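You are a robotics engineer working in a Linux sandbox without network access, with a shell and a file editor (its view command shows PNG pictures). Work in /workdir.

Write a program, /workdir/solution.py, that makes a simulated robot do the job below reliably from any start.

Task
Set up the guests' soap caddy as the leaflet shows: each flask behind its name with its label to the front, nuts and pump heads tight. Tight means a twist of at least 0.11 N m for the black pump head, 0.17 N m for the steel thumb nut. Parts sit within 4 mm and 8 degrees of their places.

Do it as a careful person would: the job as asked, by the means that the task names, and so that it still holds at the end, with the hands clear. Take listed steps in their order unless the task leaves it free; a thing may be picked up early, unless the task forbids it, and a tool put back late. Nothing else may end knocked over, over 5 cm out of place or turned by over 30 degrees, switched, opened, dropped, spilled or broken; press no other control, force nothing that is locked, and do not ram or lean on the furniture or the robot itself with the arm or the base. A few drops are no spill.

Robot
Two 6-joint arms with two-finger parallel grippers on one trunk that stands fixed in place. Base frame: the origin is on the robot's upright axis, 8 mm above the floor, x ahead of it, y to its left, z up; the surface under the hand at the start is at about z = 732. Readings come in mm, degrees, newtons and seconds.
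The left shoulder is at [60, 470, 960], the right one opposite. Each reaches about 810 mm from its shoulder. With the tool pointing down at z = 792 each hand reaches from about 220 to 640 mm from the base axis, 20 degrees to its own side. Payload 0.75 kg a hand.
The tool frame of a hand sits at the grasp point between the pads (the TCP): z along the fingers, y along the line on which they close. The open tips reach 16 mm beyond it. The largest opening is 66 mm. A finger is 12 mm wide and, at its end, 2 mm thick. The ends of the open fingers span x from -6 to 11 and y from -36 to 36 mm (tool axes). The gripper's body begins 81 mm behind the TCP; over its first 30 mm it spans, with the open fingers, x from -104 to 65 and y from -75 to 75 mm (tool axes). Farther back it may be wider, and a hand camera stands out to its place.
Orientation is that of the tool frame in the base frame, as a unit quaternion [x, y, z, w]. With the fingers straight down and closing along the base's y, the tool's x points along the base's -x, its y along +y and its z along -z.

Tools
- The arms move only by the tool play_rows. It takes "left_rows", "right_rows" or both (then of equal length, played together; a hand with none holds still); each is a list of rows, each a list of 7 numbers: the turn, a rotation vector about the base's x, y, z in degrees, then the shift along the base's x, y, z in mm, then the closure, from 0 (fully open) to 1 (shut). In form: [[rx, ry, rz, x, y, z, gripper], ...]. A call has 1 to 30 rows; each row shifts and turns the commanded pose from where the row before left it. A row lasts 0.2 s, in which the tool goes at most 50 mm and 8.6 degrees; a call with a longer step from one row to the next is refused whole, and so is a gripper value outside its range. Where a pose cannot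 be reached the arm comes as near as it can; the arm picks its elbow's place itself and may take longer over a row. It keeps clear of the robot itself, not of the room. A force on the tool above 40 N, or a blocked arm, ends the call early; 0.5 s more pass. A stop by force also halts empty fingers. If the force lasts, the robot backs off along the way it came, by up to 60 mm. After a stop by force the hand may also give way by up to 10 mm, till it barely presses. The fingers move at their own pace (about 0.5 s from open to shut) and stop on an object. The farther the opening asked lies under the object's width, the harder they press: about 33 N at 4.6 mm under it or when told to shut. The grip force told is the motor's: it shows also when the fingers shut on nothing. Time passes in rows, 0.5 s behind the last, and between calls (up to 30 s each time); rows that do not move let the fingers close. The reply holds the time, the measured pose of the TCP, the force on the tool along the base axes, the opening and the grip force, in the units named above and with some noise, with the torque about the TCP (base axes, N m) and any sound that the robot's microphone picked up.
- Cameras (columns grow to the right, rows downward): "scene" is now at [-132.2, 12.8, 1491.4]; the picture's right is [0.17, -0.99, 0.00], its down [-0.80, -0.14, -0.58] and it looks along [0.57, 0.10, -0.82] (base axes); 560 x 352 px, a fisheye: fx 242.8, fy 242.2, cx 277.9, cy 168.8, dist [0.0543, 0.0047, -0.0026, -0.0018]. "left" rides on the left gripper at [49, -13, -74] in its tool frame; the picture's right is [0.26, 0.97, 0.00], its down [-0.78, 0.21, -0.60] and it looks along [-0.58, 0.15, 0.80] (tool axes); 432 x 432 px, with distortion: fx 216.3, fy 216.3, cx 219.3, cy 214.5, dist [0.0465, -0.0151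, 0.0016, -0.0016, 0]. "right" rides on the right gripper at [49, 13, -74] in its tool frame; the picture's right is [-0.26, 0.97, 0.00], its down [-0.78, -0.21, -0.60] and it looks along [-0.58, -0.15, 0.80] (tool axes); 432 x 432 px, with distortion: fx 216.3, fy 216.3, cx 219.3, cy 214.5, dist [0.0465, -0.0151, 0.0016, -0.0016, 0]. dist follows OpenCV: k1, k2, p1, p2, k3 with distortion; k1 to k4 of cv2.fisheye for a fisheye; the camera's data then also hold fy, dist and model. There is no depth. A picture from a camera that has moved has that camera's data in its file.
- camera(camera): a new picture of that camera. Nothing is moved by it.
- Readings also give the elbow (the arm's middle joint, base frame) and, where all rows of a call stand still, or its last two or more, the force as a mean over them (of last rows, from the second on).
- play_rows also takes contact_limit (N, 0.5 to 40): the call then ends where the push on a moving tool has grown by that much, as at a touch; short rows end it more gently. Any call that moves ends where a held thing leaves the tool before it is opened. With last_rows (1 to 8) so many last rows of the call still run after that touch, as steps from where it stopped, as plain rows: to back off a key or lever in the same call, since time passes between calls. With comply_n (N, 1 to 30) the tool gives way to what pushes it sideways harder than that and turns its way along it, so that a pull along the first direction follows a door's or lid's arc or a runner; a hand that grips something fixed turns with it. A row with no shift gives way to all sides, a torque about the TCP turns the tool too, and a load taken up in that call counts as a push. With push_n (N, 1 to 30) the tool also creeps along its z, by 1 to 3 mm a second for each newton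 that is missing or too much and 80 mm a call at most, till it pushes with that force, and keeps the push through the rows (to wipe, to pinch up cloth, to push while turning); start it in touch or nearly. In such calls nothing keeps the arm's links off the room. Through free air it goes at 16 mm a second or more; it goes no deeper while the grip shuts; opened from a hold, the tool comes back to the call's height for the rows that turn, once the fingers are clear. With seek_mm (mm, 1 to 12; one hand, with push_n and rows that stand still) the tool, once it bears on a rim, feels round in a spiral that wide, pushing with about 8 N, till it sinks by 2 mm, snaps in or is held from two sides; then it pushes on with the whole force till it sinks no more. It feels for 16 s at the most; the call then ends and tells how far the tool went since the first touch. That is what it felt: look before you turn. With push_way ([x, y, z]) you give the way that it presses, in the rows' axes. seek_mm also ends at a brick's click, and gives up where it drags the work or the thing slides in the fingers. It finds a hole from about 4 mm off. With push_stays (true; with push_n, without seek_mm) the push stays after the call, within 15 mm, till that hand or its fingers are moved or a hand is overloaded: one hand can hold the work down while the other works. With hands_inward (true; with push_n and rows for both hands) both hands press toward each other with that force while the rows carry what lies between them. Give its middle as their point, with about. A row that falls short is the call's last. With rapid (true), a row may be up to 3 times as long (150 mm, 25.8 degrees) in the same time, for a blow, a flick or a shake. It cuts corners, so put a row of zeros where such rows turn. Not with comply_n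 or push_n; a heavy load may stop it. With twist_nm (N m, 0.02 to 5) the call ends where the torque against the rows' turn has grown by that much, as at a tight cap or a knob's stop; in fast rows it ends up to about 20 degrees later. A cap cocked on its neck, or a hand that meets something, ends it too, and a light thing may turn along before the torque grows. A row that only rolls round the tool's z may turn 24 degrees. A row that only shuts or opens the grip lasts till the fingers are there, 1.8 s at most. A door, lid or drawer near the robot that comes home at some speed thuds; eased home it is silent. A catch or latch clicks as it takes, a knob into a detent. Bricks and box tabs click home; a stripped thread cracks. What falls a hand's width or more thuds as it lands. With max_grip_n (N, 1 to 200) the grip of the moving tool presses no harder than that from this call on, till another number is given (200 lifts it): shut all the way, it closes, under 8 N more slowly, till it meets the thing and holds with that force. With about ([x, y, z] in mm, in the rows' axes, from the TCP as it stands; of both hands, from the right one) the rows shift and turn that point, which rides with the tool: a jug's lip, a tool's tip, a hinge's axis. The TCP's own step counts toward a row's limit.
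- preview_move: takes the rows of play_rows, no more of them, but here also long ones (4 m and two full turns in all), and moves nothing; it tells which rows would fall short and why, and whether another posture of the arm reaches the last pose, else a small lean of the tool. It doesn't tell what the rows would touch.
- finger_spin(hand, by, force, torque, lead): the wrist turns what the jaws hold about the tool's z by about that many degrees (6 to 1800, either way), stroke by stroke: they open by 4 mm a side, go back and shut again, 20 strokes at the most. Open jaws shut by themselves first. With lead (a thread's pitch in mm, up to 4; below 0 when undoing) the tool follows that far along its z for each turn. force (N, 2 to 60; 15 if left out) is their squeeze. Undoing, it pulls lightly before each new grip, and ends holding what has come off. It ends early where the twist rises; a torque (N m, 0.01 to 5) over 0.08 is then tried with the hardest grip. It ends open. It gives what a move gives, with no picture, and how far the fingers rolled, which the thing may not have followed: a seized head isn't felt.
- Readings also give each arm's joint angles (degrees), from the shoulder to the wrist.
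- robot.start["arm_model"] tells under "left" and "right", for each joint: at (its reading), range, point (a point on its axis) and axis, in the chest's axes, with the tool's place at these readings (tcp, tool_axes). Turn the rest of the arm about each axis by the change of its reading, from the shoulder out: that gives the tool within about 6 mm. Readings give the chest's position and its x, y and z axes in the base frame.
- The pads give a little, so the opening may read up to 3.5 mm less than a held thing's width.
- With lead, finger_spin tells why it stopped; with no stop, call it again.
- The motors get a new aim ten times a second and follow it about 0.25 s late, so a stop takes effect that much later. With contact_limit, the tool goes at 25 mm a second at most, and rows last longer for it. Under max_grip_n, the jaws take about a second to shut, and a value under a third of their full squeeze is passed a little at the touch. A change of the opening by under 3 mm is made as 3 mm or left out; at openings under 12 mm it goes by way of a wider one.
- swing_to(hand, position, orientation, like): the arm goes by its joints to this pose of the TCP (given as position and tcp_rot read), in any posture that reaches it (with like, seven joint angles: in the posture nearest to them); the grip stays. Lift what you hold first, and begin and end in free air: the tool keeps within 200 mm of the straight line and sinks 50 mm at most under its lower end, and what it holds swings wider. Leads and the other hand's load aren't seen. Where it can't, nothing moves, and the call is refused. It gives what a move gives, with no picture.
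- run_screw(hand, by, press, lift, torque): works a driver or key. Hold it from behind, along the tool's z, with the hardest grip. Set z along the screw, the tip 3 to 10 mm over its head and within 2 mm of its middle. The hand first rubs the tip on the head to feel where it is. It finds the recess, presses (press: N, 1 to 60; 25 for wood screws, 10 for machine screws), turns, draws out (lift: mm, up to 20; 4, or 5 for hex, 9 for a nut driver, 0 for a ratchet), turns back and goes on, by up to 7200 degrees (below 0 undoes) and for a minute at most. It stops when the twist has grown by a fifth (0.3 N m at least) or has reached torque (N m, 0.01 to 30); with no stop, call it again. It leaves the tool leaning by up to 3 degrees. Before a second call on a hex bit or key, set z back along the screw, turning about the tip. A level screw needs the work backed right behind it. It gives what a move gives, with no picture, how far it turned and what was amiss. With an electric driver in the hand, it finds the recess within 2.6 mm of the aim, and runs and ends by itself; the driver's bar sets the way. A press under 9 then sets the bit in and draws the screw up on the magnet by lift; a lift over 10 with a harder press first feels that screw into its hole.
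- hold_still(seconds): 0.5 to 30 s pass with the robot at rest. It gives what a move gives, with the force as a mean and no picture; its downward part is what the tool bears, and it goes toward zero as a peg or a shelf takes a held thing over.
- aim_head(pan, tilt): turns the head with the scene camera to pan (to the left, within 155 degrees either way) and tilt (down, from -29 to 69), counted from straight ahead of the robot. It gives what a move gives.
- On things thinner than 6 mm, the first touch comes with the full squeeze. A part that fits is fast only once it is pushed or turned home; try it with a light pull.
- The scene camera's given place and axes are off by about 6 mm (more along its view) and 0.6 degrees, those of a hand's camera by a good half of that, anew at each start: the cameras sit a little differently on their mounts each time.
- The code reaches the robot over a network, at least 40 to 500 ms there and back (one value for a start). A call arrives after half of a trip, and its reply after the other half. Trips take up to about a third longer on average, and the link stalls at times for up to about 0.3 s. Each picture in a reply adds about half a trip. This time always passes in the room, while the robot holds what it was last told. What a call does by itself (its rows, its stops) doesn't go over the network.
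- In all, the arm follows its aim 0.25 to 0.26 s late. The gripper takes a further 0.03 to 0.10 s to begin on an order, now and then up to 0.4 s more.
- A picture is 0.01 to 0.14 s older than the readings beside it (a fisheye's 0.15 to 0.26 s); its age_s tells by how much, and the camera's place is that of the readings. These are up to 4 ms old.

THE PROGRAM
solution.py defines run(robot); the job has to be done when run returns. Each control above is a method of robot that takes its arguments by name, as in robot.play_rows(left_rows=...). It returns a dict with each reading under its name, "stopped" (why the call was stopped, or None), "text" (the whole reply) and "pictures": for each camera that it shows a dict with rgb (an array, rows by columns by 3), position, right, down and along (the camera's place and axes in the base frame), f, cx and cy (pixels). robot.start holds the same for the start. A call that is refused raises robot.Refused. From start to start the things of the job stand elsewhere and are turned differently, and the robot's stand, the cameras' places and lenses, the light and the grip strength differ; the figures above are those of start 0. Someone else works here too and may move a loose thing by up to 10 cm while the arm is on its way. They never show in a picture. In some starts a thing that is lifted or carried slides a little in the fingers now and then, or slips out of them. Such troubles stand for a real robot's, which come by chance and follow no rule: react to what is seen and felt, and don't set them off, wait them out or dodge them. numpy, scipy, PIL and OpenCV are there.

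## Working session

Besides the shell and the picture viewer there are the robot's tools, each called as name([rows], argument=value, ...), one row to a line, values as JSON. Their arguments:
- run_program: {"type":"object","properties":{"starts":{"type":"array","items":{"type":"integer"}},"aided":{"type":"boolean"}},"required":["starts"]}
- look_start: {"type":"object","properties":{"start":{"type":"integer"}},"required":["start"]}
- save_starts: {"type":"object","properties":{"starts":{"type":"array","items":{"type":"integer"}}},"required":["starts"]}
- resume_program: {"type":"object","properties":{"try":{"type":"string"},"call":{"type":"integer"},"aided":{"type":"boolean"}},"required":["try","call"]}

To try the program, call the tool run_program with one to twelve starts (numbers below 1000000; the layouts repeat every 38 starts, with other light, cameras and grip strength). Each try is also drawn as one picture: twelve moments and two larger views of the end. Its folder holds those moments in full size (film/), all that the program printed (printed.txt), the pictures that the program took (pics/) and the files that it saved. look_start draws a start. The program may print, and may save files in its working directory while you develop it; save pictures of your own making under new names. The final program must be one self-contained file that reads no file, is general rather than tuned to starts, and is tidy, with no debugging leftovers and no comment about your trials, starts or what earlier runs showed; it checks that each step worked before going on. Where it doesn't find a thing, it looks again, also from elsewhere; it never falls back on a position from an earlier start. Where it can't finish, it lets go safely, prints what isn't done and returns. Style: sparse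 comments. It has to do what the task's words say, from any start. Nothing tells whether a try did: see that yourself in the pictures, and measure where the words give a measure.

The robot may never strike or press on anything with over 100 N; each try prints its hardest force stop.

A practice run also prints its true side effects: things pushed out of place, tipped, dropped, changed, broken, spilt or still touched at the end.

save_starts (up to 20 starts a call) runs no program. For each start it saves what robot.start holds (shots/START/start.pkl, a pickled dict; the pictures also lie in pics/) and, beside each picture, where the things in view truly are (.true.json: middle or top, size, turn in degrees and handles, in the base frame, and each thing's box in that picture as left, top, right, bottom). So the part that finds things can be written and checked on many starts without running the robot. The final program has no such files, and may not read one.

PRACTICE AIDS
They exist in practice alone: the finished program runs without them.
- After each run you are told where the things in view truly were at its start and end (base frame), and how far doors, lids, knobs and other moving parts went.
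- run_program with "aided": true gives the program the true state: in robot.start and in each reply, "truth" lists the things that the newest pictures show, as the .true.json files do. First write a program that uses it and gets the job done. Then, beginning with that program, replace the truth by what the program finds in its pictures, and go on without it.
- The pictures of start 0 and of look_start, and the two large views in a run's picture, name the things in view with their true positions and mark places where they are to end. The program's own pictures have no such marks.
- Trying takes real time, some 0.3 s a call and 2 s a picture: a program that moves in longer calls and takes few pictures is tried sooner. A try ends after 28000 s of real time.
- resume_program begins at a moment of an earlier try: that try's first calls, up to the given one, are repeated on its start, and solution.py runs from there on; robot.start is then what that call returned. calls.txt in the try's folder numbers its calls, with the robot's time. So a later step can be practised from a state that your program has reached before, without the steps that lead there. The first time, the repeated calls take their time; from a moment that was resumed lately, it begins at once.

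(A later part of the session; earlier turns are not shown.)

```bash
cd /workdir; cat src/45_room.py src/47_plans.py
```

```text
# ---------------------------------------------------------------- room to move

def surface_points(solids, spacing=5):
    rng, points = np.random.default_rng(0), []
    for solid in solids:
        hull = ConvexHull(solid.points)
        found = [np.linspace(a, b, int(norm(a - b) / 2) + 2) for a, b in solid.ends]
        for corners in solid.points[hull.simplices]:
            area = norm(np.cross(corners[1] - corners[0], corners[2] - corners[0])) / 2
            found.append(rng.dirichlet((1, 1, 1), int(area / spacing ** 2)) @ corners)
        found = np.concatenate(found)
        for hole in solid.holes:
            found = found[(found @ hole.planes[:, :3].T + hole.planes[:, 3]).max(1) > 0.01]
        points.append(found[np.unique(np.round(found / spacing), axis=0, return_index=True)[1]])
    return np.concatenate(points)


class Bulk:
    """Convex pieces in the tool's frame, each with the distance that it should keep from things."""

    def __init__(self, opening, load=None):
        pieces = [(solid.points, 15) for solid in HAND]
        for side in (-1, 1):
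            tip, joint = box((-2, 9), (0, 2), (16,)), box((-6.5, 11.5), (1.5, 6.5), (3,))
            knuckle = box((-22, 21), (6, 25), (-40,))
            for points, want in ((np.r_[tip, joint], 2), (np.r_[joint, knuckle], 6),
                                 (np.r_[knuckle, box(27.5, (7, 26.5), (-79, -50))], 10)):
                pieces.append(((points + [0, opening / 2, 0]) * [1, side, 1], want))
        if load is not None:
            pieces.append((load, 12))
        planes = [np.unique(ConvexHull(points).equations.round(4), axis=0) for points, _ in pieces]
        self.planes = np.array([np.resize(k, (max(map(len, planes)), 4)) for k in planes], np.float32)
        self.corners = np.array([np.resize(points, (12, 3)) for points, _ in pieces])
        self.want = vec(*[want for _, want in pieces])


def hand_points(tool, opening):
    fingers = [(FINGER_POINTS + [0, opening / 2, 0]) * [1, side, 1] for side in (-1, 1)]
    return apply(tool, np.concatenate([HAND_POINTS, *fingers]))


def arm_points(hand, tool, opening):
    frames = arm_frames(hand, joints_for(hand, tool))
    return np.r_[hand_points(tool, opening), apply(frames[2], FOREARM_POINTS)]


POINTS = {name: surface_points(solids) for name, solids in SHAPES.items()}
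CORNERS = {name: box(*zip(points.min(0), points.max(0))) for name, points in POINTS.items()}
HAND_POINTS, FINGER_POINTS = surface_points(HAND, 12), surface_points(FINGERS[1])
FOREARM_POINTS = surface_points([Solid(box(60, 60, (-40, FOREARM)))], 20)
PLATFORM_POINTS = surface_points([Solid(box((130, 175), 610, (770, 834)))], 8)


class Room:
    """What a hand has to keep clear of."""

    def __init__(self, world, without=(), more=()):
        clouds = [apply(world.pose(name), POINTS[name]) for name in world.things() if name not in without]
        points = np.concatenate([PLATFORM_POINTS, *clouds, *more])
        self.points = points[np.argsort(points[:, 2])].astype(np.float32)
        self.heights, self.floor = self.points[:, 2].copy(), world.pose("table")[2, 3]

    def gaps(self, bulk, tool):
        corners = apply(tool, bulk.corners)
        gaps = corners[..., 2].min(1) - self.floor
        near = self.points[np.searchsorted(self.heights, np.float32(self.floor + gaps.min() - 40)):]
        low, high = corners.min((0, 1)) - 40, corners.max((0, 1)) + 40
        near = near[(near[:, 1] > low[1]) & (near[:, 1] < high[1]) & (near[:, 0] > low[0]) & (near[:, 0] < high[0])]
        planes = (bulk.planes @ inverse(tool)).astype(np.float32)
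        return np.minimum(gaps, (planes[..., :3] @ near.T + planes[..., 3:]).max(1).min(1, initial=40))

    def crowding(self, bulk, tool, extra=0):
        gaps = self.gaps(bulk, tool)
        return BLOCKED if gaps.min() < 0 else np.sum(np.maximum(1 - gaps / (bulk.want + extra), 0) ** 2) * 3


def within_reach(hand, tool):
    """The tool pose, drawn toward the shoulder if it is too far."""
    wrist = tool[:3, 3] - tool[:3, 2] * HAND_LENGTH - SHOULDER[hand]
    excess = norm(wrist[:2]) - np.sqrt(max(584 ** 2 - wrist[2] ** 2, 1))
    return shift(*(-max(excess, 0) * unit(wrist[:2])), 0) @ tool


def route(world, room, bulk, hand, goal):
    """Joint angles along a clear way to a tool pose, by a lazily checked road map; None if there is none."""
    rng, scale, start = np.random.default_rng(0), vec(9, 9, 6, 3.5, 3.5, 1.6), world.pose(hand)
    nodes = [world.joints_at(hand, start), world.joints_at(hand, goal)]
    vias = [raised(end, height) for end in (start, goal) for height in (30, 70, 120, 180, 250)]
    vias += [end @ shift(0, 0, -back) for end in (start, goal) for back in (40, 100)]
    for share in np.clip(rng.uniform(-0.3, 1.3, 50), 0, 1):
        between = world.tool_at(hand, nodes[0] + share * (nodes[1] - nodes[0]))
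        vias.append(shift(rng.uniform((-130, -80, 0), (50, 80, 240))) @ between)
    vias = [within_reach(hand, via) for via in vias]
    nodes = np.array(nodes + [world.joints_at(hand, via) for via in vias if world.strain(hand, via) < BLOCKED])
    lengths = norm((nodes[:, None] - nodes) * scale, axis=2)
    tight = np.array([0, 0] + [room.crowding(bulk, world.tool_at(hand, q), 18) for q in nodes[2:]])
    costs, checked = lengths + 40 + 30 * (tight[:, None] + tight), {}

    def between(i, j, stride):
        return np.linspace(nodes[i], nodes[j], int(lengths[i, j] / stride) + 2)[1:]

    for _ in range(600):
        before, path = dijkstra(costs, indices=0, return_predecessors=True)[1], [1]
        while path[0] != 0:
            path.insert(0, before[path[0]])
        edges = list(zip(path, path[1:]))
        fresh = [edge for edge in edges if frozenset(edge) not in checked]
        if not fresh:
            clear = all(checked[frozenset(edge)] < BLOCKED for edge in edges)
            return np.concatenate([between(*edge, 45) for edge in edges]) if clear else None
        (i, j), total = fresh[0], 0
        for q in rng.permutation(between(i, j, 22)[:-1]):
            total += room.crowding(bulk, world.tool_at(hand, q), 18)
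            if total >= BLOCKED:
                break
        checked[frozenset((i, j))] = total
        costs[i, j] = costs[j, i] = costs[i, j] + 60 * total
    return None
# ---------------------------------------------------------------- choosing grips

# width: between the pads; opening: of the jaws around it; tips: height of the fingertips on the part.
# Heights over its seat: lift, from where it comes straight down; entry, where it can catch; inside, where it is past that.
Handling = namedtuple("Handling", "width opening tips lift entry inside", defaults=(0, 0, 0))
HANDLING = {"dish": Handling(1.5, 17.5, 7, 26, 5.5, 2.2), "flask": Handling(23, 43, 124, 56, 34.5, 29),
            "plate": Handling(42, 53, -3, 40, 21, 10), "nut": Handling(23, 37, 2.5, 25, 3, 1.5),
            "pump": Handling(31.5, 44, 2.5, 118, 8, 4), "pump's top": Handling(21, 34, 37.5),
            "pump's tube": Handling(3.5, 22, -35)}
Grip = namedtuple("Grip", "hand handling lean tool")
# aside: a shift that takes the part out from under something before it is lifted.
Move = namedtuple("Move", "cost grip holder local final aside", defaults=(BLOCKED, None, None, None, False, np.eye(4)))
LEANS = (0, 10, 20, 30, 38, 45, 52, -10, -20, -30, -38)
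FLAT_LEANS = (60, 70, 80, 90, 105, 120, 135, -50, -65, -80, -95, -115)
APPROACH = 56
NOZZLE = np.linspace((0, -12, 43), (0, -28, 40), 6)
bulk_for = functools.cache(Bulk)


def kind(name):
    return name.split()[-1]


def lift_from(holder, name):
    return 28 if holder in ("table", "rest") else HANDLING[kind(name)].lift


def backed(tool, distance):
    return tool @ shift(0, 0, -distance)


def hold_at(point, bearing, lean):
    """A tool pose that points toward the bearing as it leans, with its lowest fingertip corner level with the point."""
    rise = max((16 - PAD[2]) * np.cos(lean * RAD) + 5.5 * abs(np.sin(lean * RAD)), 5.5)
    return shift(point + rise * UP) @ spin(bearing) @ turn(0, -lean, 0) @ DOWNWARD @ shift(-PAD)


def holds(part):
    """Tool poses in the part's frame, with their leans, extra costs and the piece that is gripped."""
    tips = HANDLING[part].tips
    if part == "dish":
        for x, y, bearing, lean in itertools.product((-35, 0, 35), (-17.3, 17.3), (0, 180), LEANS):
            yield hold_at(vec(x, y, tips), bearing, lean), lean, abs(x) / 15, part
    elif part == "plate":
        for x, aslant, bearing, lean in itertools.product((-20, 0, 20), (-20, -14, -8, 0, 8, 14, 20), (0, 180), LEANS):
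            slanted = shift(x, 0, 3) @ turn(aslant, 0, 0) @ shift(0, 0, -3 - 0.27 * abs(aslant))
            yield slanted @ hold_at(tips * UP, bearing, lean), lean, abs(x) / 5 + abs(aslant) / 6, part
            if not aslant:
                yield hold_at(vec(x, 0, 0.8), bearing, lean), lean, abs(x) / 5 + 8, part
    else:
        for bearing, lean in itertools.product(range(0, 360, 15), LEANS + FLAT_LEANS):
            yield hold_at(tips * UP, bearing, lean), lean, (lean < 0) / 2, part
            if part == "pump":
                yield hold_at(HANDLING["pump's top"].tips * UP, bearing, lean), lean, (lean < 0) / 2 + 1, "pump's top"
            for lower in (0, 30) if part == "pump" and abs(lean) > 75 else ():
                yield hold_at((HANDLING["pump's tube"].tips - lower) * UP, bearing, lean), lean, 3 + lower / 30, "pump's tube"


def nozzle_gap(tool, opening):
    """Between a pump's nozzle and the fingers of a tool that is given in the pump's frame."""
    fingers = bulk_for(opening).planes[len(HAND):]
    return (fingers[..., :3] @ apply(inverse(tool), NOZZLE).T + fingers[..., 3:]).max(1).min() - 3


@functools.cache
def ways_to_hold(name):
    """Grips with their costs."""
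    found = []
    for tool, lean, cost, piece in holds(kind(name)):
        handling = HANDLING[piece]
        planes, own = bulk_for(handling.opening).planes, apply(inverse(tool), POINTS[name][::3])
        if name in FLASKS + PUMPS and (planes[..., :3] @ own.T + planes[..., 3:]).max(1).min() < 1:
            continue
        if name in PUMPS and (nozzle_gap(tool, handling.width) < 1.5
                              or min(nozzle_gap(backed(tool, k), handling.opening) for k in (0, 15, 30, 45)) < 3.5):
            continue
        cost += 2.2 + abs(lean) / 40 if lean in FLAT_LEANS else (lean / 40) ** 2
        found += [(cost, Grip(hand, handling, lean, tool)) for hand in HANDS]
    return found


def ranked(options):
    return sorted((option for option in options if option[0] < BLOCKED), key=lambda option: option[0])


def some(options, count):
    """The best of the ranked options and a sample of the rest."""
    return options[:count] + options[count::len(options) // count + 1]


def vacant(world, pose, but=None):
    return all(norm(world.pose(name)[:3, 3] - pose[:3, 3]) > 20 for name in world.things() if name != but)


def cheaper(*moves):
    return min(moves, key=lambda move: move.cost)


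class Planner:
    """Finds a grip that takes a part from where it is to its seat, or else to a place in between."""

    def __init__(self, world, name, held=None):
        self.world, self.name, self.room = world, name, Room(world, [name])
        self.exits, self.leeway = ([], 4) if held else (self.ways_out(), 0)
        self.first = [(0, held)] if held else ranked(
            (self.direct(self.exits, [option]).cost, option[1]) for option in ways_to_hold(name))

    def ways_out(self):
        """The part's present place, with the shifts that free it."""
        here = Move(0, None, self.world.parent[self.name], self.world.local[self.name])
        own = apply(self.world.pose(self.name), POINTS[self.name])
        above = self.room.points[self.room.heights > own[:, 2].min() + 17]
        overhead, around, found = cKDTree(above[:, :2]), cKDTree(above), []
        if here.holder not in ("table", "rest") or overhead.query(own[:, :2])[0].min() > 5:
            return [here]
        least, rise = min(around.query(own)[0].min() - 0.5, 5), 7 if self.name in PUMPS else 3
        for bearing in range(0, 360, 15):
            cost = 0
            for distance in range(4, 160, 4):
                aside = shift(apply(spin(bearing), (distance, 0, rise)))
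                gap = around.query(apply(aside, own), distance_upper_bound=20)[0].min()
                cost += 0.08 + max(12 - gap, 0) / 40
                if gap < least:
                    break
                if overhead.query(apply(aside, own)[:, :2], distance_upper_bound=20)[0].min() > 18:
                    found.append(here._replace(cost=cost, aside=aside))
                    break
        return ranked(found)[:4] or [here._replace(cost=10)]

    def cost(self, grip, place):
        pose = self.world.pose(place.holder) @ place.local
        tool, total, lift = pose @ grip.tool, place.cost, lift_from(place.holder, self.name)
        back = APPROACH * (not place.final or kind(self.name) in THREADS)
        if tool[2, 2] > 0:
            return BLOCKED
        for at in (tool, raised(place.aside @ tool, lift), backed(tool, back)):
            if total < BLOCKED:
                total += 2 * self.world.strain(grip.hand, at)
        for at in (tool, raised(place.aside @ tool, 25), backed(tool, back / 2)):
            if total < BLOCKED:
                total += self.room.crowding(bulk_for(grip.handling.opening), raised(at, self.leeway))
        if place.final and kind(self.name) in THREADS:
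            total += min(self.world.strain(grip.hand, pose @ spin(-45) @ grip.tool), 0.5 if self.name in PUMPS else 3)
        return total

    def direct(self, places, grips=None, bound=BLOCKED):
        move = Move(bound)
        for cost, grip in self.first if grips is None else grips:
            for place in places:
                if cost + place.cost < move.cost:
                    move = cheaper(move, place._replace(cost=cost + self.cost(grip, place), grip=grip))
        return move

    def best(self, seats):
        lying = tilt_of(self.world.pose(self.name)) > 45
        if lying:
            seats = seats + [stop._replace(cost=stop.cost + 2) for stop in some(self.stops(), 40)]
        move = self.direct(seats)
        if not self.first or move.cost < min(self.first[0][0], 6 * lying) + 3 + 3 * lying:
            return move
        options = [option for option in ways_to_hold(self.name) if option[0] < 5 and (option[1].lean > 55 or not lying)]
        last = ranked((self.direct(seats, [option], 12).cost, option[1]) for option in options)
        stops = self.free_spots(LYING.get(kind(self.name), [])) if lying else self.stops()
        for stop in some(stops, 150) if last else ():
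            there = self.direct([stop], some(self.first, 7), move.cost - last[0][0] - 0.3)
            if there.grip:
                onward = self.direct([stop._replace(cost=0)], some(last, 40 if lying else 7), move.cost - there.cost)
                move = there._replace(cost=there.cost + onward.cost) if onward.grip else move
        return move

    def stops(self):
        """Where the part can be left upright for a while."""
        world, name = self.world, self.name
        if name == "plate" and "rest" in world.local:
            return [Move(4, None, "rest", shift(0, y, REST_TOP) @ spin(yaw)) for y in (0, -14, 14) for yaw in (0, 180)]
        if name not in PUMPS:
            return self.free_spots([np.eye(4)])
        return [Move(2, None, task.holder, task.local @ spin(yaw)) for task in STEPS[-1] for yaw in range(0, 360, 20)
                if vacant(world, world.pose(task.holder) @ task.local, name)]

    def free_spots(self, attitudes):
        """Places on the bare table, which cost more far away and close to other things."""
        tree, here, found = cKDTree(self.room.points[::3, :2]), self.world.pose(self.name)[:2, 3], []
        yaws = range(0, 360, 360 if self.name in NUTS else 45)
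        for x, y in itertools.product(range(250, 580, 40), range(-600, 601, 40)):
            if cv2.pointPolygonTest(self.world.table_edge, (x, y), True) > 90:
                for attitude, yaw in itertools.product(attitudes, yaws):
                    spot = shift(x, y, 0) @ spin(yaw) @ attitude
                    gap = tree.query(apply(spot, POINTS[self.name][::7])[:, :2], distance_upper_bound=60)[0].min()
                    if gap > 20:
                        found.append(Move(2.5 + max(55 - gap, 0) / 15 + norm(here - (x, y)) / 600, None, "table", spot))
        return ranked(found)


def best_stroke(world, name, options, wanted):
    """Of the grips with costs, the one that turns the part best clockwise, and how far it can."""
    room, pose, known = Room(world, [name]), world.pose(name), {}

    def possible(grip, angle):
        tool = spin(-angle) @ grip.tool
        key = (*grip[:3], round(heading(tool[:3, 1]) / 7.5) % 48)
        if key not in known:
            tools = [backed(pose @ tool, k) for k in (0, APPROACH / 2, APPROACH)]
            known[key] = (all(world.strain(grip.hand, at) < 0.9 for at in tools[::2])
                          and all(room.crowding(bulk_for(grip.handling.opening), at) < 1.5 for at in tools))
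        return known[key]

    strokes = []
    for cost, grip in options:
        angle = next((k for k in np.arange(0, 250, 7.5) if not possible(grip, k)), 250) - 7.5
        strokes.append(((min(angle, wanted) + angle / 1000) / (1.5 + cost), grip, min(angle, wanted)))
    return max(strokes, key=lambda stroke: stroke[0])[1:]
```

```bash
cd /workdir; cat src/48_search.py src/50_arms.py
```

```text
# ---------------------------------------------------------------- searching the table

CELL = 3
GRID = np.stack(np.mgrid[120:930:CELL, -840:780:CELL], axis=-1).astype(np.float32)
SYMMETRY = {"dish": 180, "plate": 180, "stand": 180, "flask": 90, "nut": 1}


def tint_of(name):
    finish = FINISHES[SHAPES[name][0].finish]
    return finish if finish in TINTS else None


def depth_map(picture, bodies, tint):
    """How far one sees past the known bodies; not at all where they have the tint that is sought."""
    rows, columns = picture.free.shape
    pixels = np.stack(np.meshgrid(np.arange(1.5, columns, 4), np.arange(1.5, rows, 4)), axis=-1)
    depth, finish, _ = cast(bodies, picture.pose[:3, 3], picture.rays(pixels))
    depth[np.array([name.split()[0] == tint for name in FINISHES])[finish]] = 0
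    depth = np.minimum(depth, 2000).astype(np.float32).reshape(pixels.shape[:2])
    return cv2.resize(cv2.erode(depth, np.ones((3, 3))), (columns, rows), interpolation=cv2.INTER_NEAREST)


def plan_view(picture, depth, tint, height):
    """A picture laid on the grid at a height: where it shows, and its tint or its edges' doubled angles."""
    points = np.dstack([GRID, np.full(GRID.shape[:2], height, np.float32)])
    pixels = picture.project(points).astype(np.float32)
    shown = picture.shows(points) & (sample(depth, pixels) > norm(points - picture.pose[:3, 3], axis=2) - 5)
    if tint:
        return shown, shown * sample(picture.tint(tint), pixels)
    tone = sample(picture.tone, cv2.resize(pixels, None, fx=2, fy=2)) * np.float32([1, 2, 2])
    slope = (cv2.Scharr(tone, cv2.CV_32F, 0, 1) + 1j * cv2.Scharr(tone, cv2.CV_32F, 1, 0)) / 32
    edges = np.sum(slope ** 2, axis=2) / (np.sum(np.abs(slope) ** 2, axis=2) + (0.012 + picture.grain) ** 2)
    return shown, shown * edges.reshape(len(GRID), 2, -1, 2).mean((1, 3))


def table_edge(views, floor):
    """The outline of the table top."""
    shown, bare = (sum(k) for k in zip(*[plan_view(*view, "bare", floor) for view in views]))
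    bare = cv2.morphologyEx(np.uint8(bare > 0.45 * shown + 0.4), cv2.MORPH_OPEN, np.ones((7, 7)))
    return cv2.convexHull(GRID[bare == bare.max()])


def label_signs(picture, bodies, flask):
    """For each face of the first body: up to 1 if it shows a label, down to -1 if it is bare."""
    patch = np.stack(np.meshgrid(np.linspace(-11, 11, 5), -22.6, np.linspace(52, 92, 7)), axis=-1).reshape(-1, 3)
    eye, tint, signs = picture.pose[:3, 3], picture.tint(tint_of(flask)), np.zeros(4)
    for face in range(4):
        pose = bodies[0][1] @ spin(90 * face)
        points = apply(pose, patch)
        rays = unit(points - eye)
        facing = np.mean(rays @ pose[:3, 1])
        seen = picture.shows(points) & (cast(bodies, eye, rays)[0] > norm(points - eye, axis=1) - 3)
        if facing > 0.08 and seen.mean() > 0.3:
            sign = np.clip(1.25 - 5 * sample(tint, picture.project(points[seen])).mean(), -1, 1)
            signs[face] = sign * seen.mean() * np.clip(4 * facing - 0.7 if sign > 0 else 3 * facing - 0.2, 0, 1)
    return signs


def stencil(name, attitude):
    """Level layers of points, with weights for a tint or with doubled angles for edges."""
    tint, solids = tint_of(name), SHAPES[name]
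    if tint:
        solids = [solid for solid in solids if FINISHES[solid.finish] == tint]
        corners = apply(attitude, np.concatenate([solid.points for solid in solids]))
        low, high = corners.min(0), corners.max(0)
        plane = np.stack(np.mgrid[low[0] - 12:high[0] + 12:1.5, low[1] - 12:high[1] + 12:1.5, 0:1], axis=-1)[:, :, 0]
        planes = [plane + height * UP for height in low[2] + (high[2] - low[2]) * vec(0.12, 0.38, 0.64, 0.9)]
        own = apply(inverse(attitude), planes)
        inside = np.any([(own @ solid.planes[:, :3].T + solid.planes[:, 3]).max(3) < 0 for solid in solids], axis=0)
        for plane, section in zip(planes, inside):
            ring = (cv2.distanceTransform(np.uint8(~section), cv2.DIST_L2, 3) < 7) & ~section
            weights = (section - (0.8 if name in PUMPS else 0.5) * ring * section.sum() / ring.sum()) / inside.sum()
            yield plane[0, 0, 2], plane[section | ring], weights[section | ring]
        return
    ends = apply(attitude, np.concatenate([solid.edges(apply(inverse(attitude), 1e4 * UP)) for solid in solids if solid.drawn]))
    ends = ends[np.abs(ends[:, 0, 2] - ends[:, 1, 2]) < 0.5]
    lines = [np.linspace(a, b, int(norm(a - b)) + 2) for a, b in ends]
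    points, ways = np.concatenate([line[1:] for line in lines]), np.concatenate([np.diff(line, axis=0) for line in lines])
    weights = (unit(ways) @ [1j, -1, 0]) ** 2 * norm(ways, axis=1) / norm(ways, axis=1).sum()
    for height in np.unique(points[:, 2].round()):
        layer = points[:, 2].round() == height
        if layer.mean() > 0.15:
            yield height, points[layer], weights[layer]


def likely_poses(views, floor, area, name, attitude, count):
    """The places on the table where a thing in this attitude agrees best with (picture, depth map) views."""
    tint, layers, peaks = tint_of(name), [], []
    for height, points, weights in stencil(name, attitude):
        shown, cue = (sum(k) for k in zip(*[plan_view(*view, tint, floor + height) for view in views]))
        layers.append((points, weights, [cv2.GaussianBlur(np.float32(k), (0, 0), 0.6) for k in (cue.real, cue.imag, shown)]))
    radius = max(norm(points[:, :2], axis=1).max() for points, _, _ in layers)
    period, half = SYMMETRY.get(kind(name), 360) if tilt_of(attitude) < 5 else 360, int(radius / CELL) + 1
    allowed = cv2.fillConvexPoly(np.zeros(GRID.shape[:2], np.float32), np.int32((area - GRID[0, 0])[..., ::-1] / CELL), 1)
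    for yaw in np.linspace(0, period, int(period * RAD * radius / (10 if tint else 5 + radius / 60)) + 1, endpoint=False):
        score = np.zeros(GRID.shape[:2], np.float32)
        for points, weights, fields in layers:
            cells = tuple(np.rint(apply(spin(yaw), points)[:, :2].T / CELL).astype(int) + half)
            turned = weights * np.exp(2j * yaw * RAD * (not tint))
            for field, values in zip(fields, (turned.real, turned.imag, -0.08 * np.abs(weights))):
                kernel = np.zeros((2 * half + 1,) * 2, np.float32)
                np.add.at(kernel, cells, values)
                score += cv2.filter2D(field, -1, kernel, borderType=cv2.BORDER_CONSTANT) if values.any() else 0
        score *= allowed
        for _ in range(count):
            i, j = np.unravel_index(score.argmax(), score.shape)
            peaks.append((score[i, j], GRID[i, j], yaw))
            score[max(i - 6, 0):i + 7, max(j - 6, 0):j + 7] = 0
    chosen = []
    for score, point, yaw in sorted(peaks, key=lambda peak: -peak[0]):
        if all(norm(point - at) > max(radius / 2, 18) or abs(wrap(yaw - turned, period)) > 30 for _, at, turned in chosen):
            chosen.append((score, point, yaw))
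    return [(score, shift(*point, 0) @ spin(yaw) @ attitude) for score, point, yaw in chosen[:count]]
# ---------------------------------------------------------------- moving an arm

class Setback(Exception):
    """A step did not work and has to be tried anew."""


def lead_for(hand, joints, way):
    """How far each joint's command has to lead it, against friction and weight, to move it this way."""
    frames = arm_frames(hand, joints)
    load = (frames[4][:2, 3] + frames[6][:2, 3]) / 2
    friction = vec(0.13, 0.47 + 0.00165 * norm(load - frames[0][:2, 3]), 0.3, 0.15, 0.22, 0.1)
    return friction * (np.sign(way) - vec(0, 1, 1, 0, 0, 0))


class Arm:
    def __init__(self, rig, hand):
        self.rig, self.world, self.hand = rig, rig.world, hand
        self.lead, self.closure = lead_for(hand, self.joints, 0), 0.0

    @property
    def tool(self):
        return self.world.pose(self.hand)

    @property
    def opening(self):
        return self.rig.readings[self.hand + "_grip_width"]

    @property
    def twist(self):
        return self.rig.readings[self.hand + "_torque"][2]

    @property
    def joints(self):
        return joints_for(self.hand, self.world.reading[self.hand])

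    def play(self, steps, **options):
        rows = [[*map(float, step), self.closure] for step in steps]
        for first in range(0, len(rows), 30):
            stopped = self.rig.call("play_rows", **{self.hand + "_rows": rows[first:first + 30]}, **options)
            if stopped:
                self.lead = np.zeros(6)
                return stopped
        return None

    def open_to(self, opening, **options):
        self.closure = float(np.clip(1 - opening / FULL_OPENING, 0, 1))
        self.play(np.zeros((3, 6)), **options)

    def drive(self, targets, pace=30.0, care=0.9, touching=False, **options):
        """Moves through joint angles, leading each joint by its friction. Tells why it stopped early."""
        joints, lead, steps = self.joints, self.lead, []

        def advance(start, change, stride):
            step = step_between(*[arm_frames(self.hand, k)[-1] for k in (start, start + change)])
            count = int(max(norm(step[3:]) / stride, norm(step[:3]) / min(8, stride / 2))) + 1
            steps.extend([step / count] * count)

        for target in targets:
            if target[2] < min(JOINT_LOW[2] - 12, joints[2]):
                raise Setback(f"the {self.hand} hand cannot reach so far")
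            change = wrap(target - joints)
            slack = (lead_for(self.hand, target, change) - lead) * care * (np.abs(change) > 0.02)
            early = slack * (np.abs(slack).max() > 0.45 and not touching)
            if early.any():
                advance(joints + lead, early, 35)
            advance(joints + lead + early, change + slack - early, pace)
            joints, lead = joints + change, lead + slack
        stopped = self.play(steps + [np.zeros(6)] * 2, **options)
        if not stopped:
            short = wrap(joints - self.joints)
            self.lead = lead + short
            if not touching:
                moved = ((change - short) * np.sign(change) > 0.05) & (np.abs(change) > 0.02)
                low, high, moving = (lead_for(self.hand, joints, way) for way in (-1, 1, change))
                self.lead = np.where(moved, moving, np.clip(self.lead, low, high))
        return stopped

    def follow(self, path, **options):
        return self.drive([self.world.joints_at(self.hand, tool) for tool in path], **options)

    def miss(self, goal, point):
        """The turn that is missing to the goal, and the shift of a point in the tool's frame."""
        return np.r_[step_between(self.tool, goal)[:3], apply(goal, point) - apply(self.tool, point)]

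    def trim(self, goal, point, sink=0.0, **options):
        """A fine move of a point toward the upright through its goal. The shoulder, which sticks most, only ever sinks."""
        weights, joints, step = vec(0.5, 0.5, 2, 3, 3, 0.1 + bool(sink)), self.joints, self.miss(goal, point)
        gain = np.linalg.solve(twists(apply(self.tool, point)), joint_twists(arm_frames(self.hand, joints)))
        solver = np.linalg.pinv(gain * vec(1, bool(sink), 0, 1, 1, 1) * weights[:, None], 1e-4) * weights
        return self.drive([joints + solver @ np.r_[0.85 * step[:5], -sink]], care=0.8, **options)

    def lower(self, goal, point, entry, until):
        """Sinks a point toward its goal in short steps, each aimed anew. Tells whether it got low enough."""
        heights, waits = [-self.miss(goal, point)[5]], 0
        while len(heights) < 25 and heights[-1] > until:
            steps = 3 if heights[-1] < entry + 4 else 7
            if len(heights) > steps and heights[-1 - steps] - heights[-1] < 2:
                self.lead[1] += 0.3 * steps
                break
            aiming = waits < 3 and entry + 1.5 < heights[-1] < entry + 7 and norm(self.miss(goal, point)[2:5]) > 0.9
            stopped = self.trim(goal, point, 0 if aiming else 2.7)
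            if stopped:
                raise Setback(stopped)
            waits += aiming
            heights += [] if aiming else [-self.miss(goal, point)[5]]
            self.rig.tried("step", self.miss(goal, point))
        return heights[-1] <= until

    def seat(self, goal, point):
        """Takes a point that is past the entry down to the bottom."""
        for _ in range(5):
            height = -self.miss(goal, point)[5]
            if height > 6:
                self.follow([raised(goal, max(height - 8, 3))], pace=6, care=0.7)
        self.follow([raised(goal, -2)], pace=6, care=0.7, touching=True)

    def ease(self):
        """Takes back a command that presses the tool down on something. Tells whether there was one."""
        pressure = self.rig.readings[self.hand + "_wrist_force"][2]
        if pressure > 9.5:
            self.play([vec(0, 0, 0, 0, 0, min(pressure - 5, 12))] * 3)
        return pressure > 9.5

    def relax(self):
        """Stops pressing."""
        joints = self.joints
        lead = np.clip(self.lead, lead_for(self.hand, joints, -1), lead_for(self.hand, joints, 1))
        lead = (lead + lead_for(self.hand, joints, 0)) / 2
        step, self.lead = step_between(*[arm_frames(self.hand, joints + k)[-1] for k in (self.lead, lead)]), lead
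        self.play([step / 3] * 3)

    def settle(self, goal, point, within, tries=4):
        """Brings a point of the tool's frame over its place at the goal."""
        for _ in range(tries):
            miss = self.miss(goal, point)
            if norm(miss[3:]) > 3 or norm(miss[:2]) > 1.2:
                stopped = self.follow([goal], care=0.85)
            elif norm(miss[2:5]) > within:
                stopped = self.trim(goal, point)
            else:
                return
            if stopped:
                raise Setback(stopped)
            if self.ease():
                goal = raised(goal, max(3.1 - self.miss(goal, point)[5], 0))


GOOD_FIT = 0.38


def support(match):
    return (match.score - GOOD_FIT) * match.length ** 0.5


def fits(name, match):
    """Whether a match shows the thing; None if it is out of view. A nut's lower edges fade into its shadow."""
    return bool(match.score > GOOD_FIT - 0.08 * (name in NUTS)) if match.length > 20 else None


def park_pose(hand):
    return shift(270, 410 * SIDE[hand], 1090) @ DOWNWARD


def other(hand):
    return HANDS[hand == "left"]


class Rig:
    """The robot, its latest readings and what is known of the world."""

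    def __init__(self, robot):
        self.robot, self.world, self.readings = robot, World(), {}
        self.note(robot.start)
        self.arms = {hand: Arm(self, hand) for hand in HANDS}

    def note(self, readings):
        self.readings = readings
        for hand in HANDS:
            turned = Rotation.from_quat(readings[hand + "_tcp_rot"]).as_rotvec(degrees=True)
            self.world.read(hand, shift(readings[hand + "_position"]) @ turn(turned))

    def call(self, control, **arguments):
        self.note(getattr(self.robot, control)(**arguments))
        return self.readings["stopped"]

    def snap(self, camera):
        return Picture(camera, self.robot.camera(camera=camera)["pictures"][camera], self.readings)

    def load(self, hand):
        return next(iter(self.world.children(hand)), None)

    def travel(self, hand, goal):
        world, arm, partner, load = self.world, self.arms[hand], self.arms[other(hand)], self.load(hand)
        if norm(step_between(arm.tool, goal)) < 12:
            return
        room = Room(world, [load], [arm_points(partner.hand, partner.tool, partner.opening)])
        bulk = Bulk(arm.opening, apply(world.local[load], CORNERS[load]) if load else None)
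        way = route(world, room, bulk, hand, goal)
        if way is None:
            raise Setback(f"no clear way for the {hand} hand")
        stopped = arm.drive(way, pace=25 if load else 35)
        if stopped:
            raise Setback(stopped)

    def park(self, *hands):
        for hand in hands:
            if norm(step_between(self.arms[hand].tool, park_pose(hand))) > 40:
                self.travel(hand, park_pose(hand))

    def vantages(self, hand, points, subject=None):
        """Poses of a free hand from which its camera sees the points, with costs and directions of view."""
        world, partner, middle = self.world, self.arms[other(hand)], np.mean(points, axis=0)
        room = Room(world, more=[arm_points(partner.hand, raised(partner.tool, k), FULL_OPENING) for k in (0, -50)])
        bulk, bodies = bulk_for(FULL_OPENING), self.bodies(hand, subject)[bool(subject):]
        for turned, lean, distance in itertools.product(range(-120, 121, 20), (0, 20, 35, 50, 62), (130, 170, 220, 280, 360)):
            bearing = heading(middle - SHOULDER[hand]) + turned
            tool = shift(middle) @ spin(bearing) @ turn(0, -lean, 0) @ DOWNWARD @ shift(0.2 * distance - 32, 0, -distance)
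            cost = world.strain(hand, tool)
            if cost < 1.5 and room.gaps(bulk, tool).min() > 30 and abs(backed(tool, HAND_LENGTH)[1, 3]) < 640:
                eye = apply(tool, CAMERA_MOUNT[hand][:3, 3])
                hidden = cast(bodies, eye, unit(points - eye))[0] < norm(points - eye, axis=1) - 10
                cost += 4 * hidden.mean() + distance / 120 + abs(lean - 45) / 50 + (turned / 90) ** 2
                yield cost, hand, tool, unit(middle - eye)

    def bodies(self, camera, first=None):
        names = sorted(self.world.things(), key=lambda name: name != first)
        bodies = [(SHAPES[name], self.world.pose(name)) for name in names] + [(PLATFORM, np.eye(4))]
        for hand, arm in self.arms.items():
            if hand != camera:
                frames = arm_frames(hand, joints_for(hand, arm.tool))
                bodies += finger_bodies(arm.tool, arm.opening) + [(HAND, arm.tool), (LINK, frames[1]), (LINK, frames[2])]
        return bodies

    def picture(self, camera):
        picture = self.snap(camera)
        if camera in HANDS:
            self.align(picture)
            picture.cover(finger_bodies(self.world.pose(camera), self.arms[camera].opening), 3)
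        else:
            self.world.place("scene camera", picture.pose, (0.6, 0.6, 0.6, 5, 5, 8))
        return picture

    def align(self, picture):
        if picture.camera in HANDS:
            self.world.read(picture.camera, picture.given_pose @ inverse(CAMERA_MOUNT[picture.camera]))
        picture.pose = self.world.pose(picture.camera + " camera")

    def recalled(self, pictures):
        """Goes through earlier pictures, with the arms in the filter put where they were for each."""
        latest = self.readings
        for picture in pictures:
            self.note(picture.readings)
            self.align(picture)
            yield picture
        self.note(latest)

    def gauge_camera(self, hand):
        """Finds a hand camera's place on its mount from the fingers in its picture."""
        world, name = self.world, hand + " camera"
        picture = self.snap(hand)
        picture.pose, tool = world.pose(name), world.pose(hand)
        match = Match(picture, finger_bodies(tool, self.arms[hand].opening), tool, world.doubt(hand, name, tool), 2)
        if match.score > 0.3:
            world.correct(world.relative_gain(hand, name, tool), match.information, match.evidence)
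        return match.score > 0.3

    def match(self, picture, name):
        camera, pose = picture.camera + " camera", self.world.pose(name)
        picture.pose = self.world.pose(camera)
        return Match(picture, self.bodies(picture.camera, name), pose, self.world.doubt(name, camera, pose))

    def accept(self, picture, name, match):
        camera = picture.camera + " camera"
        gain = self.world.relative_gain(name, camera, self.world.pose(name))
        self.world.correct(gain, match.information, match.evidence)
        picture.pose = self.world.pose(camera)

    def fit(self, picture, name, lenient=True):
        """Corrects a thing's pose by the picture, allowing for a slip or a nudge if it fits badly."""
        world, match = self.world, self.match(picture, name)
        if lenient and match.length > 20 and match.score < 0.6 and world.parent[name] in ("table", "rest", *HANDS):
            covariance = world.covariance.copy()
            world.loosen(name, (2, 9, 2, 5, 0.3, 6) if world.parent[name] in HANDS else (0, 0, 4, 7, 7, 0))
            second = self.match(picture, name)
            if second.score > max(match.score + 0.15, 0.45) and second.length > 0.7 * match.length:
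                match = second
            else:
                world.covariance = covariance
        if fits(name, match):
            self.accept(picture, name, match)
            if name in FLASKS:
                world.note_label(name, label_signs(picture, self.bodies(picture.camera, name), name))
        return match

    def look(self, camera, names):
        picture = self.picture(camera)
        return picture, {name: self.fit(picture, name) for name in names}
```

```bash
cd /workdir; cat src/60_finder.py src/70_skills.py
```

```text
# ---------------------------------------------------------------- finding the things

BORNE_OUT = 0.09


# Where a hand takes its pictures of the table: x, y toward its own side, yaw outward and lean.
TOUR = [(430, 400, -70, 0), (380, 170, -20, 0), (280, 110, -10, -8), (380, 130, 55, 0)]
SEARCH_ORDER = ("caddy", *FLASKS, "plate", "dish", "leaflet", "stand", *PUMPS, *NUTS)


def attitudes(name):
    """Groups of ways in which a thing may rest over the table, the likelier first."""
    if name in PUMPS:
        return [LYING["pump"]]
    if name in FLASKS:
        return [[np.eye(4)], LYING["flask"][:1]]
    return [[shift(0, 0, REST_TOP)]] * (name == "plate") + [[np.eye(4)]]


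def perches(name):
    """The holes and seats in which a part may sit."""
    seats = [(task.holder, task.local) for step in STEPS for task in step if name in task.parts]
    return [("stand", shift(x, 0, STAND_TOP)) for x in SLOTS if name in PUMPS] + seats


class Finder(Rig):
    def __init__(self, robot):
        super().__init__(robot)
        self.handled = set()

    def views(self, pictures, tint):
        return [(picture, depth_map(picture, self.bodies(picture.camera), tint)) for picture in self.recalled(pictures)]

    def weigh(self, pictures, name):
        """Fits a thing to earlier pictures, the most telling first, and tells how strongly they bear it out."""
        matches = [self.match(picture, name) for picture in self.recalled(pictures)]
        order = ranked((-support(match), picture) for match, picture in zip(matches, pictures) if match.length > 20)
        if order and order[0][0] < 0:
            matches = [self.fit(picture, name, lenient=False) for picture in self.recalled(k for _, k in order)]
        return sum(map(support, matches)) / (sum(match.length ** 0.5 for match in matches) + 8)

    def choose(self, pictures, name, holder, guesses, doubt):
        """Settles on the pose that the pictures bear out best, if they bear one out."""
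        world = self.world
        world.forget(name)
        before = world.state()

        def trial(local):
            world.place(name, local, np.zeros(6), holder)
            world.loosen(name, doubt)
            result = (self.weigh(pictures, name), world.local[name], world.state())
            self.tried(name, result[0])
            world.restore(before)
            return result

        results = sorted(map(trial, guesses), key=lambda result: -result[0])
        results += [trial(local) for score, local, _ in results[:2] if score > max(results[0][0] - 0.05, 0)]
        score, _, state = max(results, key=lambda result: result[0], default=(0, None, None))
        if score > BORNE_OUT:
            world.restore(state)
        return score > BORNE_OUT

    def search(self, pictures, name):
        world = self.world
        world.forget(name)
        for holder, local in perches(name):
            guesses = [local @ spin(yaw) for yaw in range(0, 360, 60 if name in PUMPS else 360)]
            doubt = (1, 1, 20 if name in PUMPS else 2, 1.5, 1.5, 0.5 if holder == "stand" else 3)
            if (holder in world.local and (holder == "stand" or name in self.handled)
                    and vacant(world, world.pose(holder) @ local) and self.choose(pictures, name, holder, guesses, doubt)):
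                return True
        # The hands' cameras are known well enough for a search only after they have seen something.
        views = self.views(pictures if world.things() else pictures[:1], tint_of(name))
        for group in attitudes(name):
            table, lying = world.pose("table"), tilt_of(group[0]) > 5
            doubt = (6, 6, 10, 5, 5, 4) if lying else (0, 0, 10 if name in FLASKS else 3, 5, 5, 0.1)
            found = [(score, local) for attitude in group
                     for score, local in likely_poses(views, table[2, 3], world.table_edge, name, attitude, 5)
                     if vacant(world, table @ local, "rest")]
            guesses = [local for score, local in found if score > (0.4 if lying else 0.7) * max(k for k, _ in found)]
            if self.choose(pictures, name, "table", guesses, doubt if world.things() else (0, 0, 4, 25, 15, 0.1)):
                if name in PUMPS:
                    self.choose(pictures, name, "table", [world.local[name] @ spin(k) for k in range(0, 360, 45)], doubt)
                if name == "plate" and group[0][2, 3]:
                    world.place("rest", inverse(group[0]), (0.1, 0.1, 1, 2, 2, 0.1), name)
                    world.attach("rest", "table")
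                return name in world.local
        return False

    def tour(self, offset):
        """Pictures of the whole table."""
        self.park(*HANDS)
        pictures = [self.picture("scene")]
        for hand, side in SIDE.items():
            if not self.load(hand):
                self.arms[hand].open_to(FULL_OPENING)
            for x, y, yaw, lean in TOUR:
                view = shift(x - offset, (y + offset) * side, 1070) @ spin((yaw - offset / 2) * side) @ turn(0, -lean, 0)
                self.travel(hand, within_reach(hand, view @ DOWNWARD))
                pictures.append(self.picture(hand))
            self.park(hand)
            pictures.append(self.picture(hand))
        return pictures

    def take_stock(self, pictures, trusted=()):
        """Checks the known things against the pictures and searches them for the others."""
        world = self.world
        for name in SEARCH_ORDER:
            if name in world.local and name not in trusted:
                world.loosen(name, (0, 0, 2, 3, 3, 0))
                before = world.state()
                if self.weigh(pictures, name) < (0 if world.children(name) else BORNE_OUT):
                    world.restore(before)
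                    world.forget(name)
        for name in SEARCH_ORDER:
            if name in ("caddy", "plate") and not self.handled:
                world.table_edge = table_edge(self.views(pictures, "bare"), world.pose("table")[2, 3])
            if name not in world.local:
                self.search(pictures, name)

    def close_ups(self, points, count, subject=None):
        """Pictures of the points from several sides."""
        self.park(*HANDS)
        options, pictures = [view for hand in HANDS for view in self.vantages(hand, points, subject)], []
        while options and len(pictures) < count:
            _, hand, tool, way = ranked(options)[0]
            self.park(other(hand))
            self.arms[hand].open_to(FULL_OPENING)
            self.travel(hand, tool)
            pictures.append(self.look(hand, [name for name in ("caddy", "stand") if name in self.world.local])[0])
            options = [view for view in options if view[3] @ way < 0.82]
        return pictures

    def find_label(self, flask):
        """Looks at a flask from the side until only one of its faces can have the label."""
        for _ in range(3):
            signs, options = self.world.labels.get(flask, np.zeros(4)), []
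            faces = np.nonzero(signs > signs[0] - 0.6)[0]
            for face, hand in itertools.product(faces, HANDS) if len(faces) > 1 else ():
                pose = self.world.pose(flask) @ spin(90 * face)
                views = self.vantages(hand, apply(pose, box(11, (-23,), (55, 72, 90))), flask)
                options += [view for view in views if view[3] @ pose[:3, 1] > 0.33]
            if not options:
                return len(faces) == 1
            _, hand, tool, _ = ranked(options)[0]
            self.park(other(hand))
            self.travel(hand, tool)
            self.look(hand, ["caddy", flask])
        return False
# ---------------------------------------------------------------- handling the parts

class Worker(Finder):
    def __init__(self, robot):
        super().__init__(robot)
        self.grips, self.turned = {}, {}

    def held(self, name):
        """The grip in which a part is held now, if any."""
        hand = self.world.parent.get(name)
        return self.grips[hand]._replace(tool=inverse(self.world.local[name])) if hand in HANDS else None

    def has_hold(self, hand):
        return self.arms[hand].opening > self.grips[hand].handling.width / 2

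    def watch(self, hand, name, points):
        """Brings a free hand's camera to where it sees most of the points. Tells whether it could."""
        views = ranked(self.vantages(hand, points, name))
        if views:
            self.arms[hand].open_to(FULL_OPENING)
            self.travel(hand, views[0][2])
        return bool(views)

    def see(self, camera, name, *others):
        """Takes a picture and fits the thing. Tells whether it is where it was thought; None if it is out of view."""
        world, before = self.world, self.world.local[name]
        marks = [k for k in dict.fromkeys(("plate" if self.turned else "caddy", "stand", *others)) if k in world.local]
        matches = self.look(camera, [k for k in marks if k != name] + [name])[1]
        if sum((matches[k].score - 0.25) * matches[k].length for k in others) < -20:
            raise Setback(f"the {others[-1]} is not where it was")
        if name in FLASKS and norm(step_between(before, world.local[name])[:3]) > 60:
            raise Setback(f"the label of the {name} is on another side")
        return fits(name, matches[name])

    def close_on(self, name, grip):
        arm = self.arms[grip.hand]
        arm.settle(self.world.pose(name) @ grip.tool, PAD, within=1, tries=5)
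        arm.open_to(0)
        self.grips[grip.hand] = grip
        if abs(arm.opening - grip.handling.width) > 4 or not self.has_hold(grip.hand):
            raise Setback(f"the grip missed the {name}")

    def grasp(self, name, grip, stages=(APPROACH - 10, 20, 0)):
        """Closes in on a part along the fingers, with a look before each stage."""
        world, arm = self.world, self.arms[grip.hand]
        arm.open_to(grip.handling.opening)
        self.travel(grip.hand, backed(world.pose(name) @ grip.tool, APPROACH))
        for distance in stages:
            world.loosen(name, (0, 0, 0.5, 1, 1, 0))
            if not self.see(grip.hand, name):
                raise Setback(f"the {name} is not where it was")
            arm.settle(backed(world.pose(name) @ grip.tool, distance), PAD, within=2, tries=3)
        if distance:
            arm.follow([backed(world.pose(name) @ grip.tool, distance * k / 3) for k in (2, 1, 0)], pace=10)
        self.close_on(name, grip)

    def withdraw(self, hand):
        """Opens the jaws and draws them back along the fingers, or upward where there is more room."""
        arm, opening, room = self.arms[hand], self.grips[hand].handling.opening, Room(self.world)
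        arm.open_to(opening)
        ways = [[within_reach(hand, away(arm.tool, APPROACH * k / 4)) for k in (1, 2, 3, 4)] for away in (backed, raised)]
        along, upward = (sum(room.crowding(bulk_for(opening), tool) for tool in way) for way in ways)
        arm.follow(ways[int(upward + 1 < along)], pace=15)

    def take(self, name, hand, local):
        self.world.place(name, local, np.zeros(6), hand)
        self.world.loosen(name, (1.5, 2, 1.5, 1, 0.3, 1.5))

    def pick(self, name, grip, aside):
        world, arm, holder = self.world, self.arms[grip.hand], self.world.parent[name]
        self.grasp(name, grip)
        self.handled.add(name)
        miss = apply(inverse(arm.tool) @ world.pose(name) @ grip.tool, PAD) - PAD
        self.take(name, grip.hand, shift(miss * vec(1, 0, 1)) @ inverse(grip.tool))
        start, lift = arm.tool, lift_from(holder, name)
        if holder in FLASKS or name in NUTS and holder == "caddy":
            self.swing(name, grip.hand, -3, -9, touching=True, pace=3)
        if aside[2, 3]:
            arm.follow([shift(aside[:3, 3] * (k, k, 1)) @ start for k in np.linspace(0, 1, 6)], pace=6)
        stopped = arm.follow([raised(aside @ start, lift * k / 6) for k in range(1, 7)], pace=12)
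        if stopped or not self.see(grip.hand, name):
            raise Setback(f"the {name} did not come along")

    def carrying(self, name, holder, local, height=0.0):
        """The tool pose that has a held part at a height over a place, and the part's foot in the tool's frame."""
        grip = self.world.local[name]
        return raised(self.world.pose(holder) @ local @ inverse(grip), height), grip[:3, 3]

    def check_load(self, name, cameras, around=()):
        self.world.loosen(name, (0.2, 0.7, 0.2, 0.4, 0.05, 0.6))
        seen = [self.see(camera, name, *around) for camera in cameras]
        if not self.has_hold(cameras[0]) or False in seen and True not in seen:
            raise Setback(f"the {name} is not in the hand as it was")

    def hover(self, name, holder, local, heights, cameras, around=()):
        """Brings a held part down over a place in stages, with looks in between."""
        arm = self.arms[cameras[0]]
        self.check_load(name, cameras, around)
        for height in heights:
            above = -arm.miss(*self.carrying(name, holder, local))[5]
            if above > height + 30:
                arm.follow([self.carrying(name, holder, local, k)[0] for k in np.linspace(above, height, 7)[1:]], pace=15)
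            arm.settle(*self.carrying(name, holder, local, np.clip(above, height - 5, height)), within=1.5)
            self.check_load(name, cameras, around)

    def put(self, name, hand, holder, local):
        arm = self.arms[hand]
        self.travel(hand, self.carrying(name, holder, local, lift_from(holder, name))[0])
        if holder not in ("table", "rest"):
            return self.insert(name, hand, holder, local)
        self.hover(name, holder, local, [14], [hand])
        arm.lower(*self.carrying(name, holder, local), entry=0, until=-4)
        self.trace("lowered", name, holder, local)
        if -arm.miss(*self.carrying(name, holder, local))[5] > 8:
            raise Setback(f"something is under the {name}")

    def insert(self, name, hand, holder, local):
        """Lowers a part into a seat. Where it catches, it is lifted and tried again a little to one side."""
        world, arm, cameras = self.world, self.arms[hand], [hand]
        lift, entry, inside = HANDLING[kind(name)][3:]
        around = [k for k in world.children("caddy") if k != "dish"] + ["caddy"]
        rim = apply(world.pose(holder) @ local, CORNERS[name][::2] * vec(0.7, 0.7, 0))
        if name not in PUMPS and self.watch(other(hand), name, np.r_[rim + UP * (entry + 4), rim + UP * (lift + 9)]):
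            cameras.append(other(hand))
        self.hover(name, holder, local, [lift - 8, 30, entry + 9] if name in PUMPS else [entry + 13, entry + 9], cameras, around)
        for k in range(10):
            aside = apply(spin(137.5 * k), (np.sqrt(k) * (2 if name in FLASKS else 1.1), 0, 0))
            aim = shift(aside) @ local @ spin(0.4 * wrap(k, 3))
            entered = arm.lower(*self.carrying(name, holder, aim), entry, inside)
            self.trace("lowered", name, holder, local)
            if entered:
                arm.seat(*self.carrying(name, holder, aim))
            else:
                arm.follow([self.carrying(name, holder, aim, entry + 13)[0]], pace=6)
            self.check_load(name, cameras, around)
            if entered:
                break
        self.trace("down", name, holder, local)
        if not entered or np.any(np.abs(step_between(local, world.pose(name, holder))) > (5, 5, 8, 5, 5, 4.5)):
            raise Setback(f"the {name} does not go into its place")

    def leave_on(self, holder, name):
        self.world.attach(name, holder)
        self.world.loosen(name, (1, 1, 1.5, 1.5, 1.5, 1.5))
        if holder != "table":
            self.world.loosen(holder, (0, 0, 0.3, 0.7, 0.7, 0))

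    def let_go(self, name, holder):
        hand = self.world.parent[name]
        self.arms[hand].relax()
        self.leave_on(holder, name)
        self.withdraw(hand)

    def bring(self, name, seats):
        """Sets a part into one of its seats, changing grips on the way if need be, and keeps hold of it."""
        for _ in range(4):
            planner = Planner(self.world, name, self.held(name))
            move = planner.best(seats)
            if not move.grip:
                raise Setback(f"no grip takes the {name} to its place")
            self.planned(name, move)
            self.park(other(move.grip.hand))
            if not self.held(name):
                self.pick(name, move.grip, planner.direct(planner.exits, [(0, move.grip)]).aside)
            self.put(name, move.grip.hand, move.holder, move.local)
            if move.final:
                return
            self.let_go(name, move.holder)
            self.see(move.grip.hand, name)
        raise Setback(f"the {name} does not get to its place")

    def swing(self, name, hand, angle, sink=0.0, **options):
        """Turns a hand clockwise about a part's axis. Gives how far it went and why it stopped."""
        arm, axis = self.arms[hand], self.world.pose(name)[:3, 3]
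        start = arm.tool
        path = [shift(axis - UP * sink * share) @ spin(-angle * share) @ shift(-axis) @ start
                for share in np.linspace(0, 1, int(abs(angle) / 7.6) + 2)[1:]]
        stopped = arm.follow(path, **options)
        return wrap(yaw_of(start @ inverse(arm.tool)) - angle / 2) + angle / 2, stopped

    def stroke(self, name, task, hand, angle, firmly=False):
        """Turns a gripped part along its thread. Tells whether it was felt to resist."""
        world, arm, thread = self.world, self.arms[hand], THREADS[kind(name)]
        turned, stopped = self.swing(name, hand, angle, thread.pitch * angle / 360, touching=True,
                                     pace=5 if firmly else 30, twist_nm=thread.firm if firmly else thread.snug)
        twist = arm.twist
        if firmly and name in NUTS and not stopped:
            # The pads slip on a snug nut; a quick roll of the wrist draws it up further than a slow one.
            stopped = arm.play([np.r_[23 * world.reading[hand][:3, 2], 0, 0, 0]], rapid=True)
            turned, twist = turned + 23, (twist + arm.twist) / 2
        self.turned[task.title] += turned
        self.stroked(name, task, hand, angle, firmly, turned, stopped, twist)
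        sunk = thread.pitch * min(self.turned[task.title], thread.angle) / 360
        yaw = yaw_of(world.local[name]) - turned * (name in PUMPS) * (0.5 if firmly else 1)
        doubt = (0.2, 0.2, 0.1 if name in NUTS else 7 if stopped or firmly else 3, 0.5, 0.5, 0.4)
        world.place(name, task.local @ shift(0, 0, -sunk) @ spin(yaw), doubt, task.holder)
        if name in PUMPS:
            world.loosen(task.holder, (0.1, 0.1, 0.5, 0.3, 0.3, 0))
        world.loosen("caddy", (0, 0, 0.2, 0.5, 0.5, 0))
        if stopped and "torque" not in stopped:
            raise Setback(stopped)
        return bool(stopped) or twist > (0.105 if firmly else 0.17)

    def screw(self, name, task, grip=None):
        """Runs a part down its thread and tightens it. It may be in a grip already."""
        thread, resists, proofs = THREADS[kind(name)], False, 0
        if grip:
            self.stroke(name, task, grip.hand, max(best_stroke(self.world, name, [(0, grip)], 100)[1], 25))
        for count in range(70):
            left = thread.angle - self.turned[task.title]
            firmly = resists or left < 10
            grip, angle = self.grip_anew(name, grip, 40 if firmly else left, look=firmly or count % 2 == 0)
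            resists = self.stroke(name, task, grip.hand, min(angle, 14) if firmly else angle, firmly)
            proofs = proofs + 1 if firmly and resists else max(proofs - 1, 0)
            if proofs == (4 if name in NUTS else 2):
                return self.withdraw(grip.hand)
            if left < -100 and not proofs:
                self.turned[task.title] = thread.angle - 60
        raise Setback(f"the {name} does not get tight")

    def grip_anew(self, name, before, wanted, look):
        """Takes the best grip for the next stroke, a little higher than for carrying. Gives it and how far it can turn."""
        options = [(cost + 0.7 * bool(before and before.hand != grip.hand), grip._replace(tool=raised(grip.tool, 3.5)))
                   for cost, grip in ways_to_hold(name) if 0 <= grip.lean < 55]
        grip, angle = best_stroke(self.world, name, options, wanted)
        if angle < 10:
            raise Setback(f"no grip turns the {name}")
        if name in NUTS and before and before[:3] == grip[:3]:
            self.turn_back(name, grip, look)
        else:
            if before:
                self.withdraw(before.hand)
            self.park(other(grip.hand))
            self.grasp(name, grip, [APPROACH])
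        return grip, angle

    def turn_back(self, name, grip, look):
        """Opens the jaws and takes them round a nut to where their stroke starts."""
        world, arm = self.world, self.arms[grip.hand]
        arm.open_to(grip.handling.opening)
        rolled = arm.joints[5] - world.joints_at(grip.hand, world.pose(name) @ grip.tool)[5]
        gone = wrap(yaw_of(world.pose(name) @ grip.tool @ inverse(arm.tool)) - rolled) + rolled
        arm.follow([world.pose(name) @ spin(-k) @ grip.tool for k in np.linspace(gone, 0, int(abs(gone) / 7.6) + 2)[1:]])
        if look and self.see(grip.hand, "plate", name) is False:
            raise Setback("the plate is not where it was")
        self.close_on(name, grip)
```

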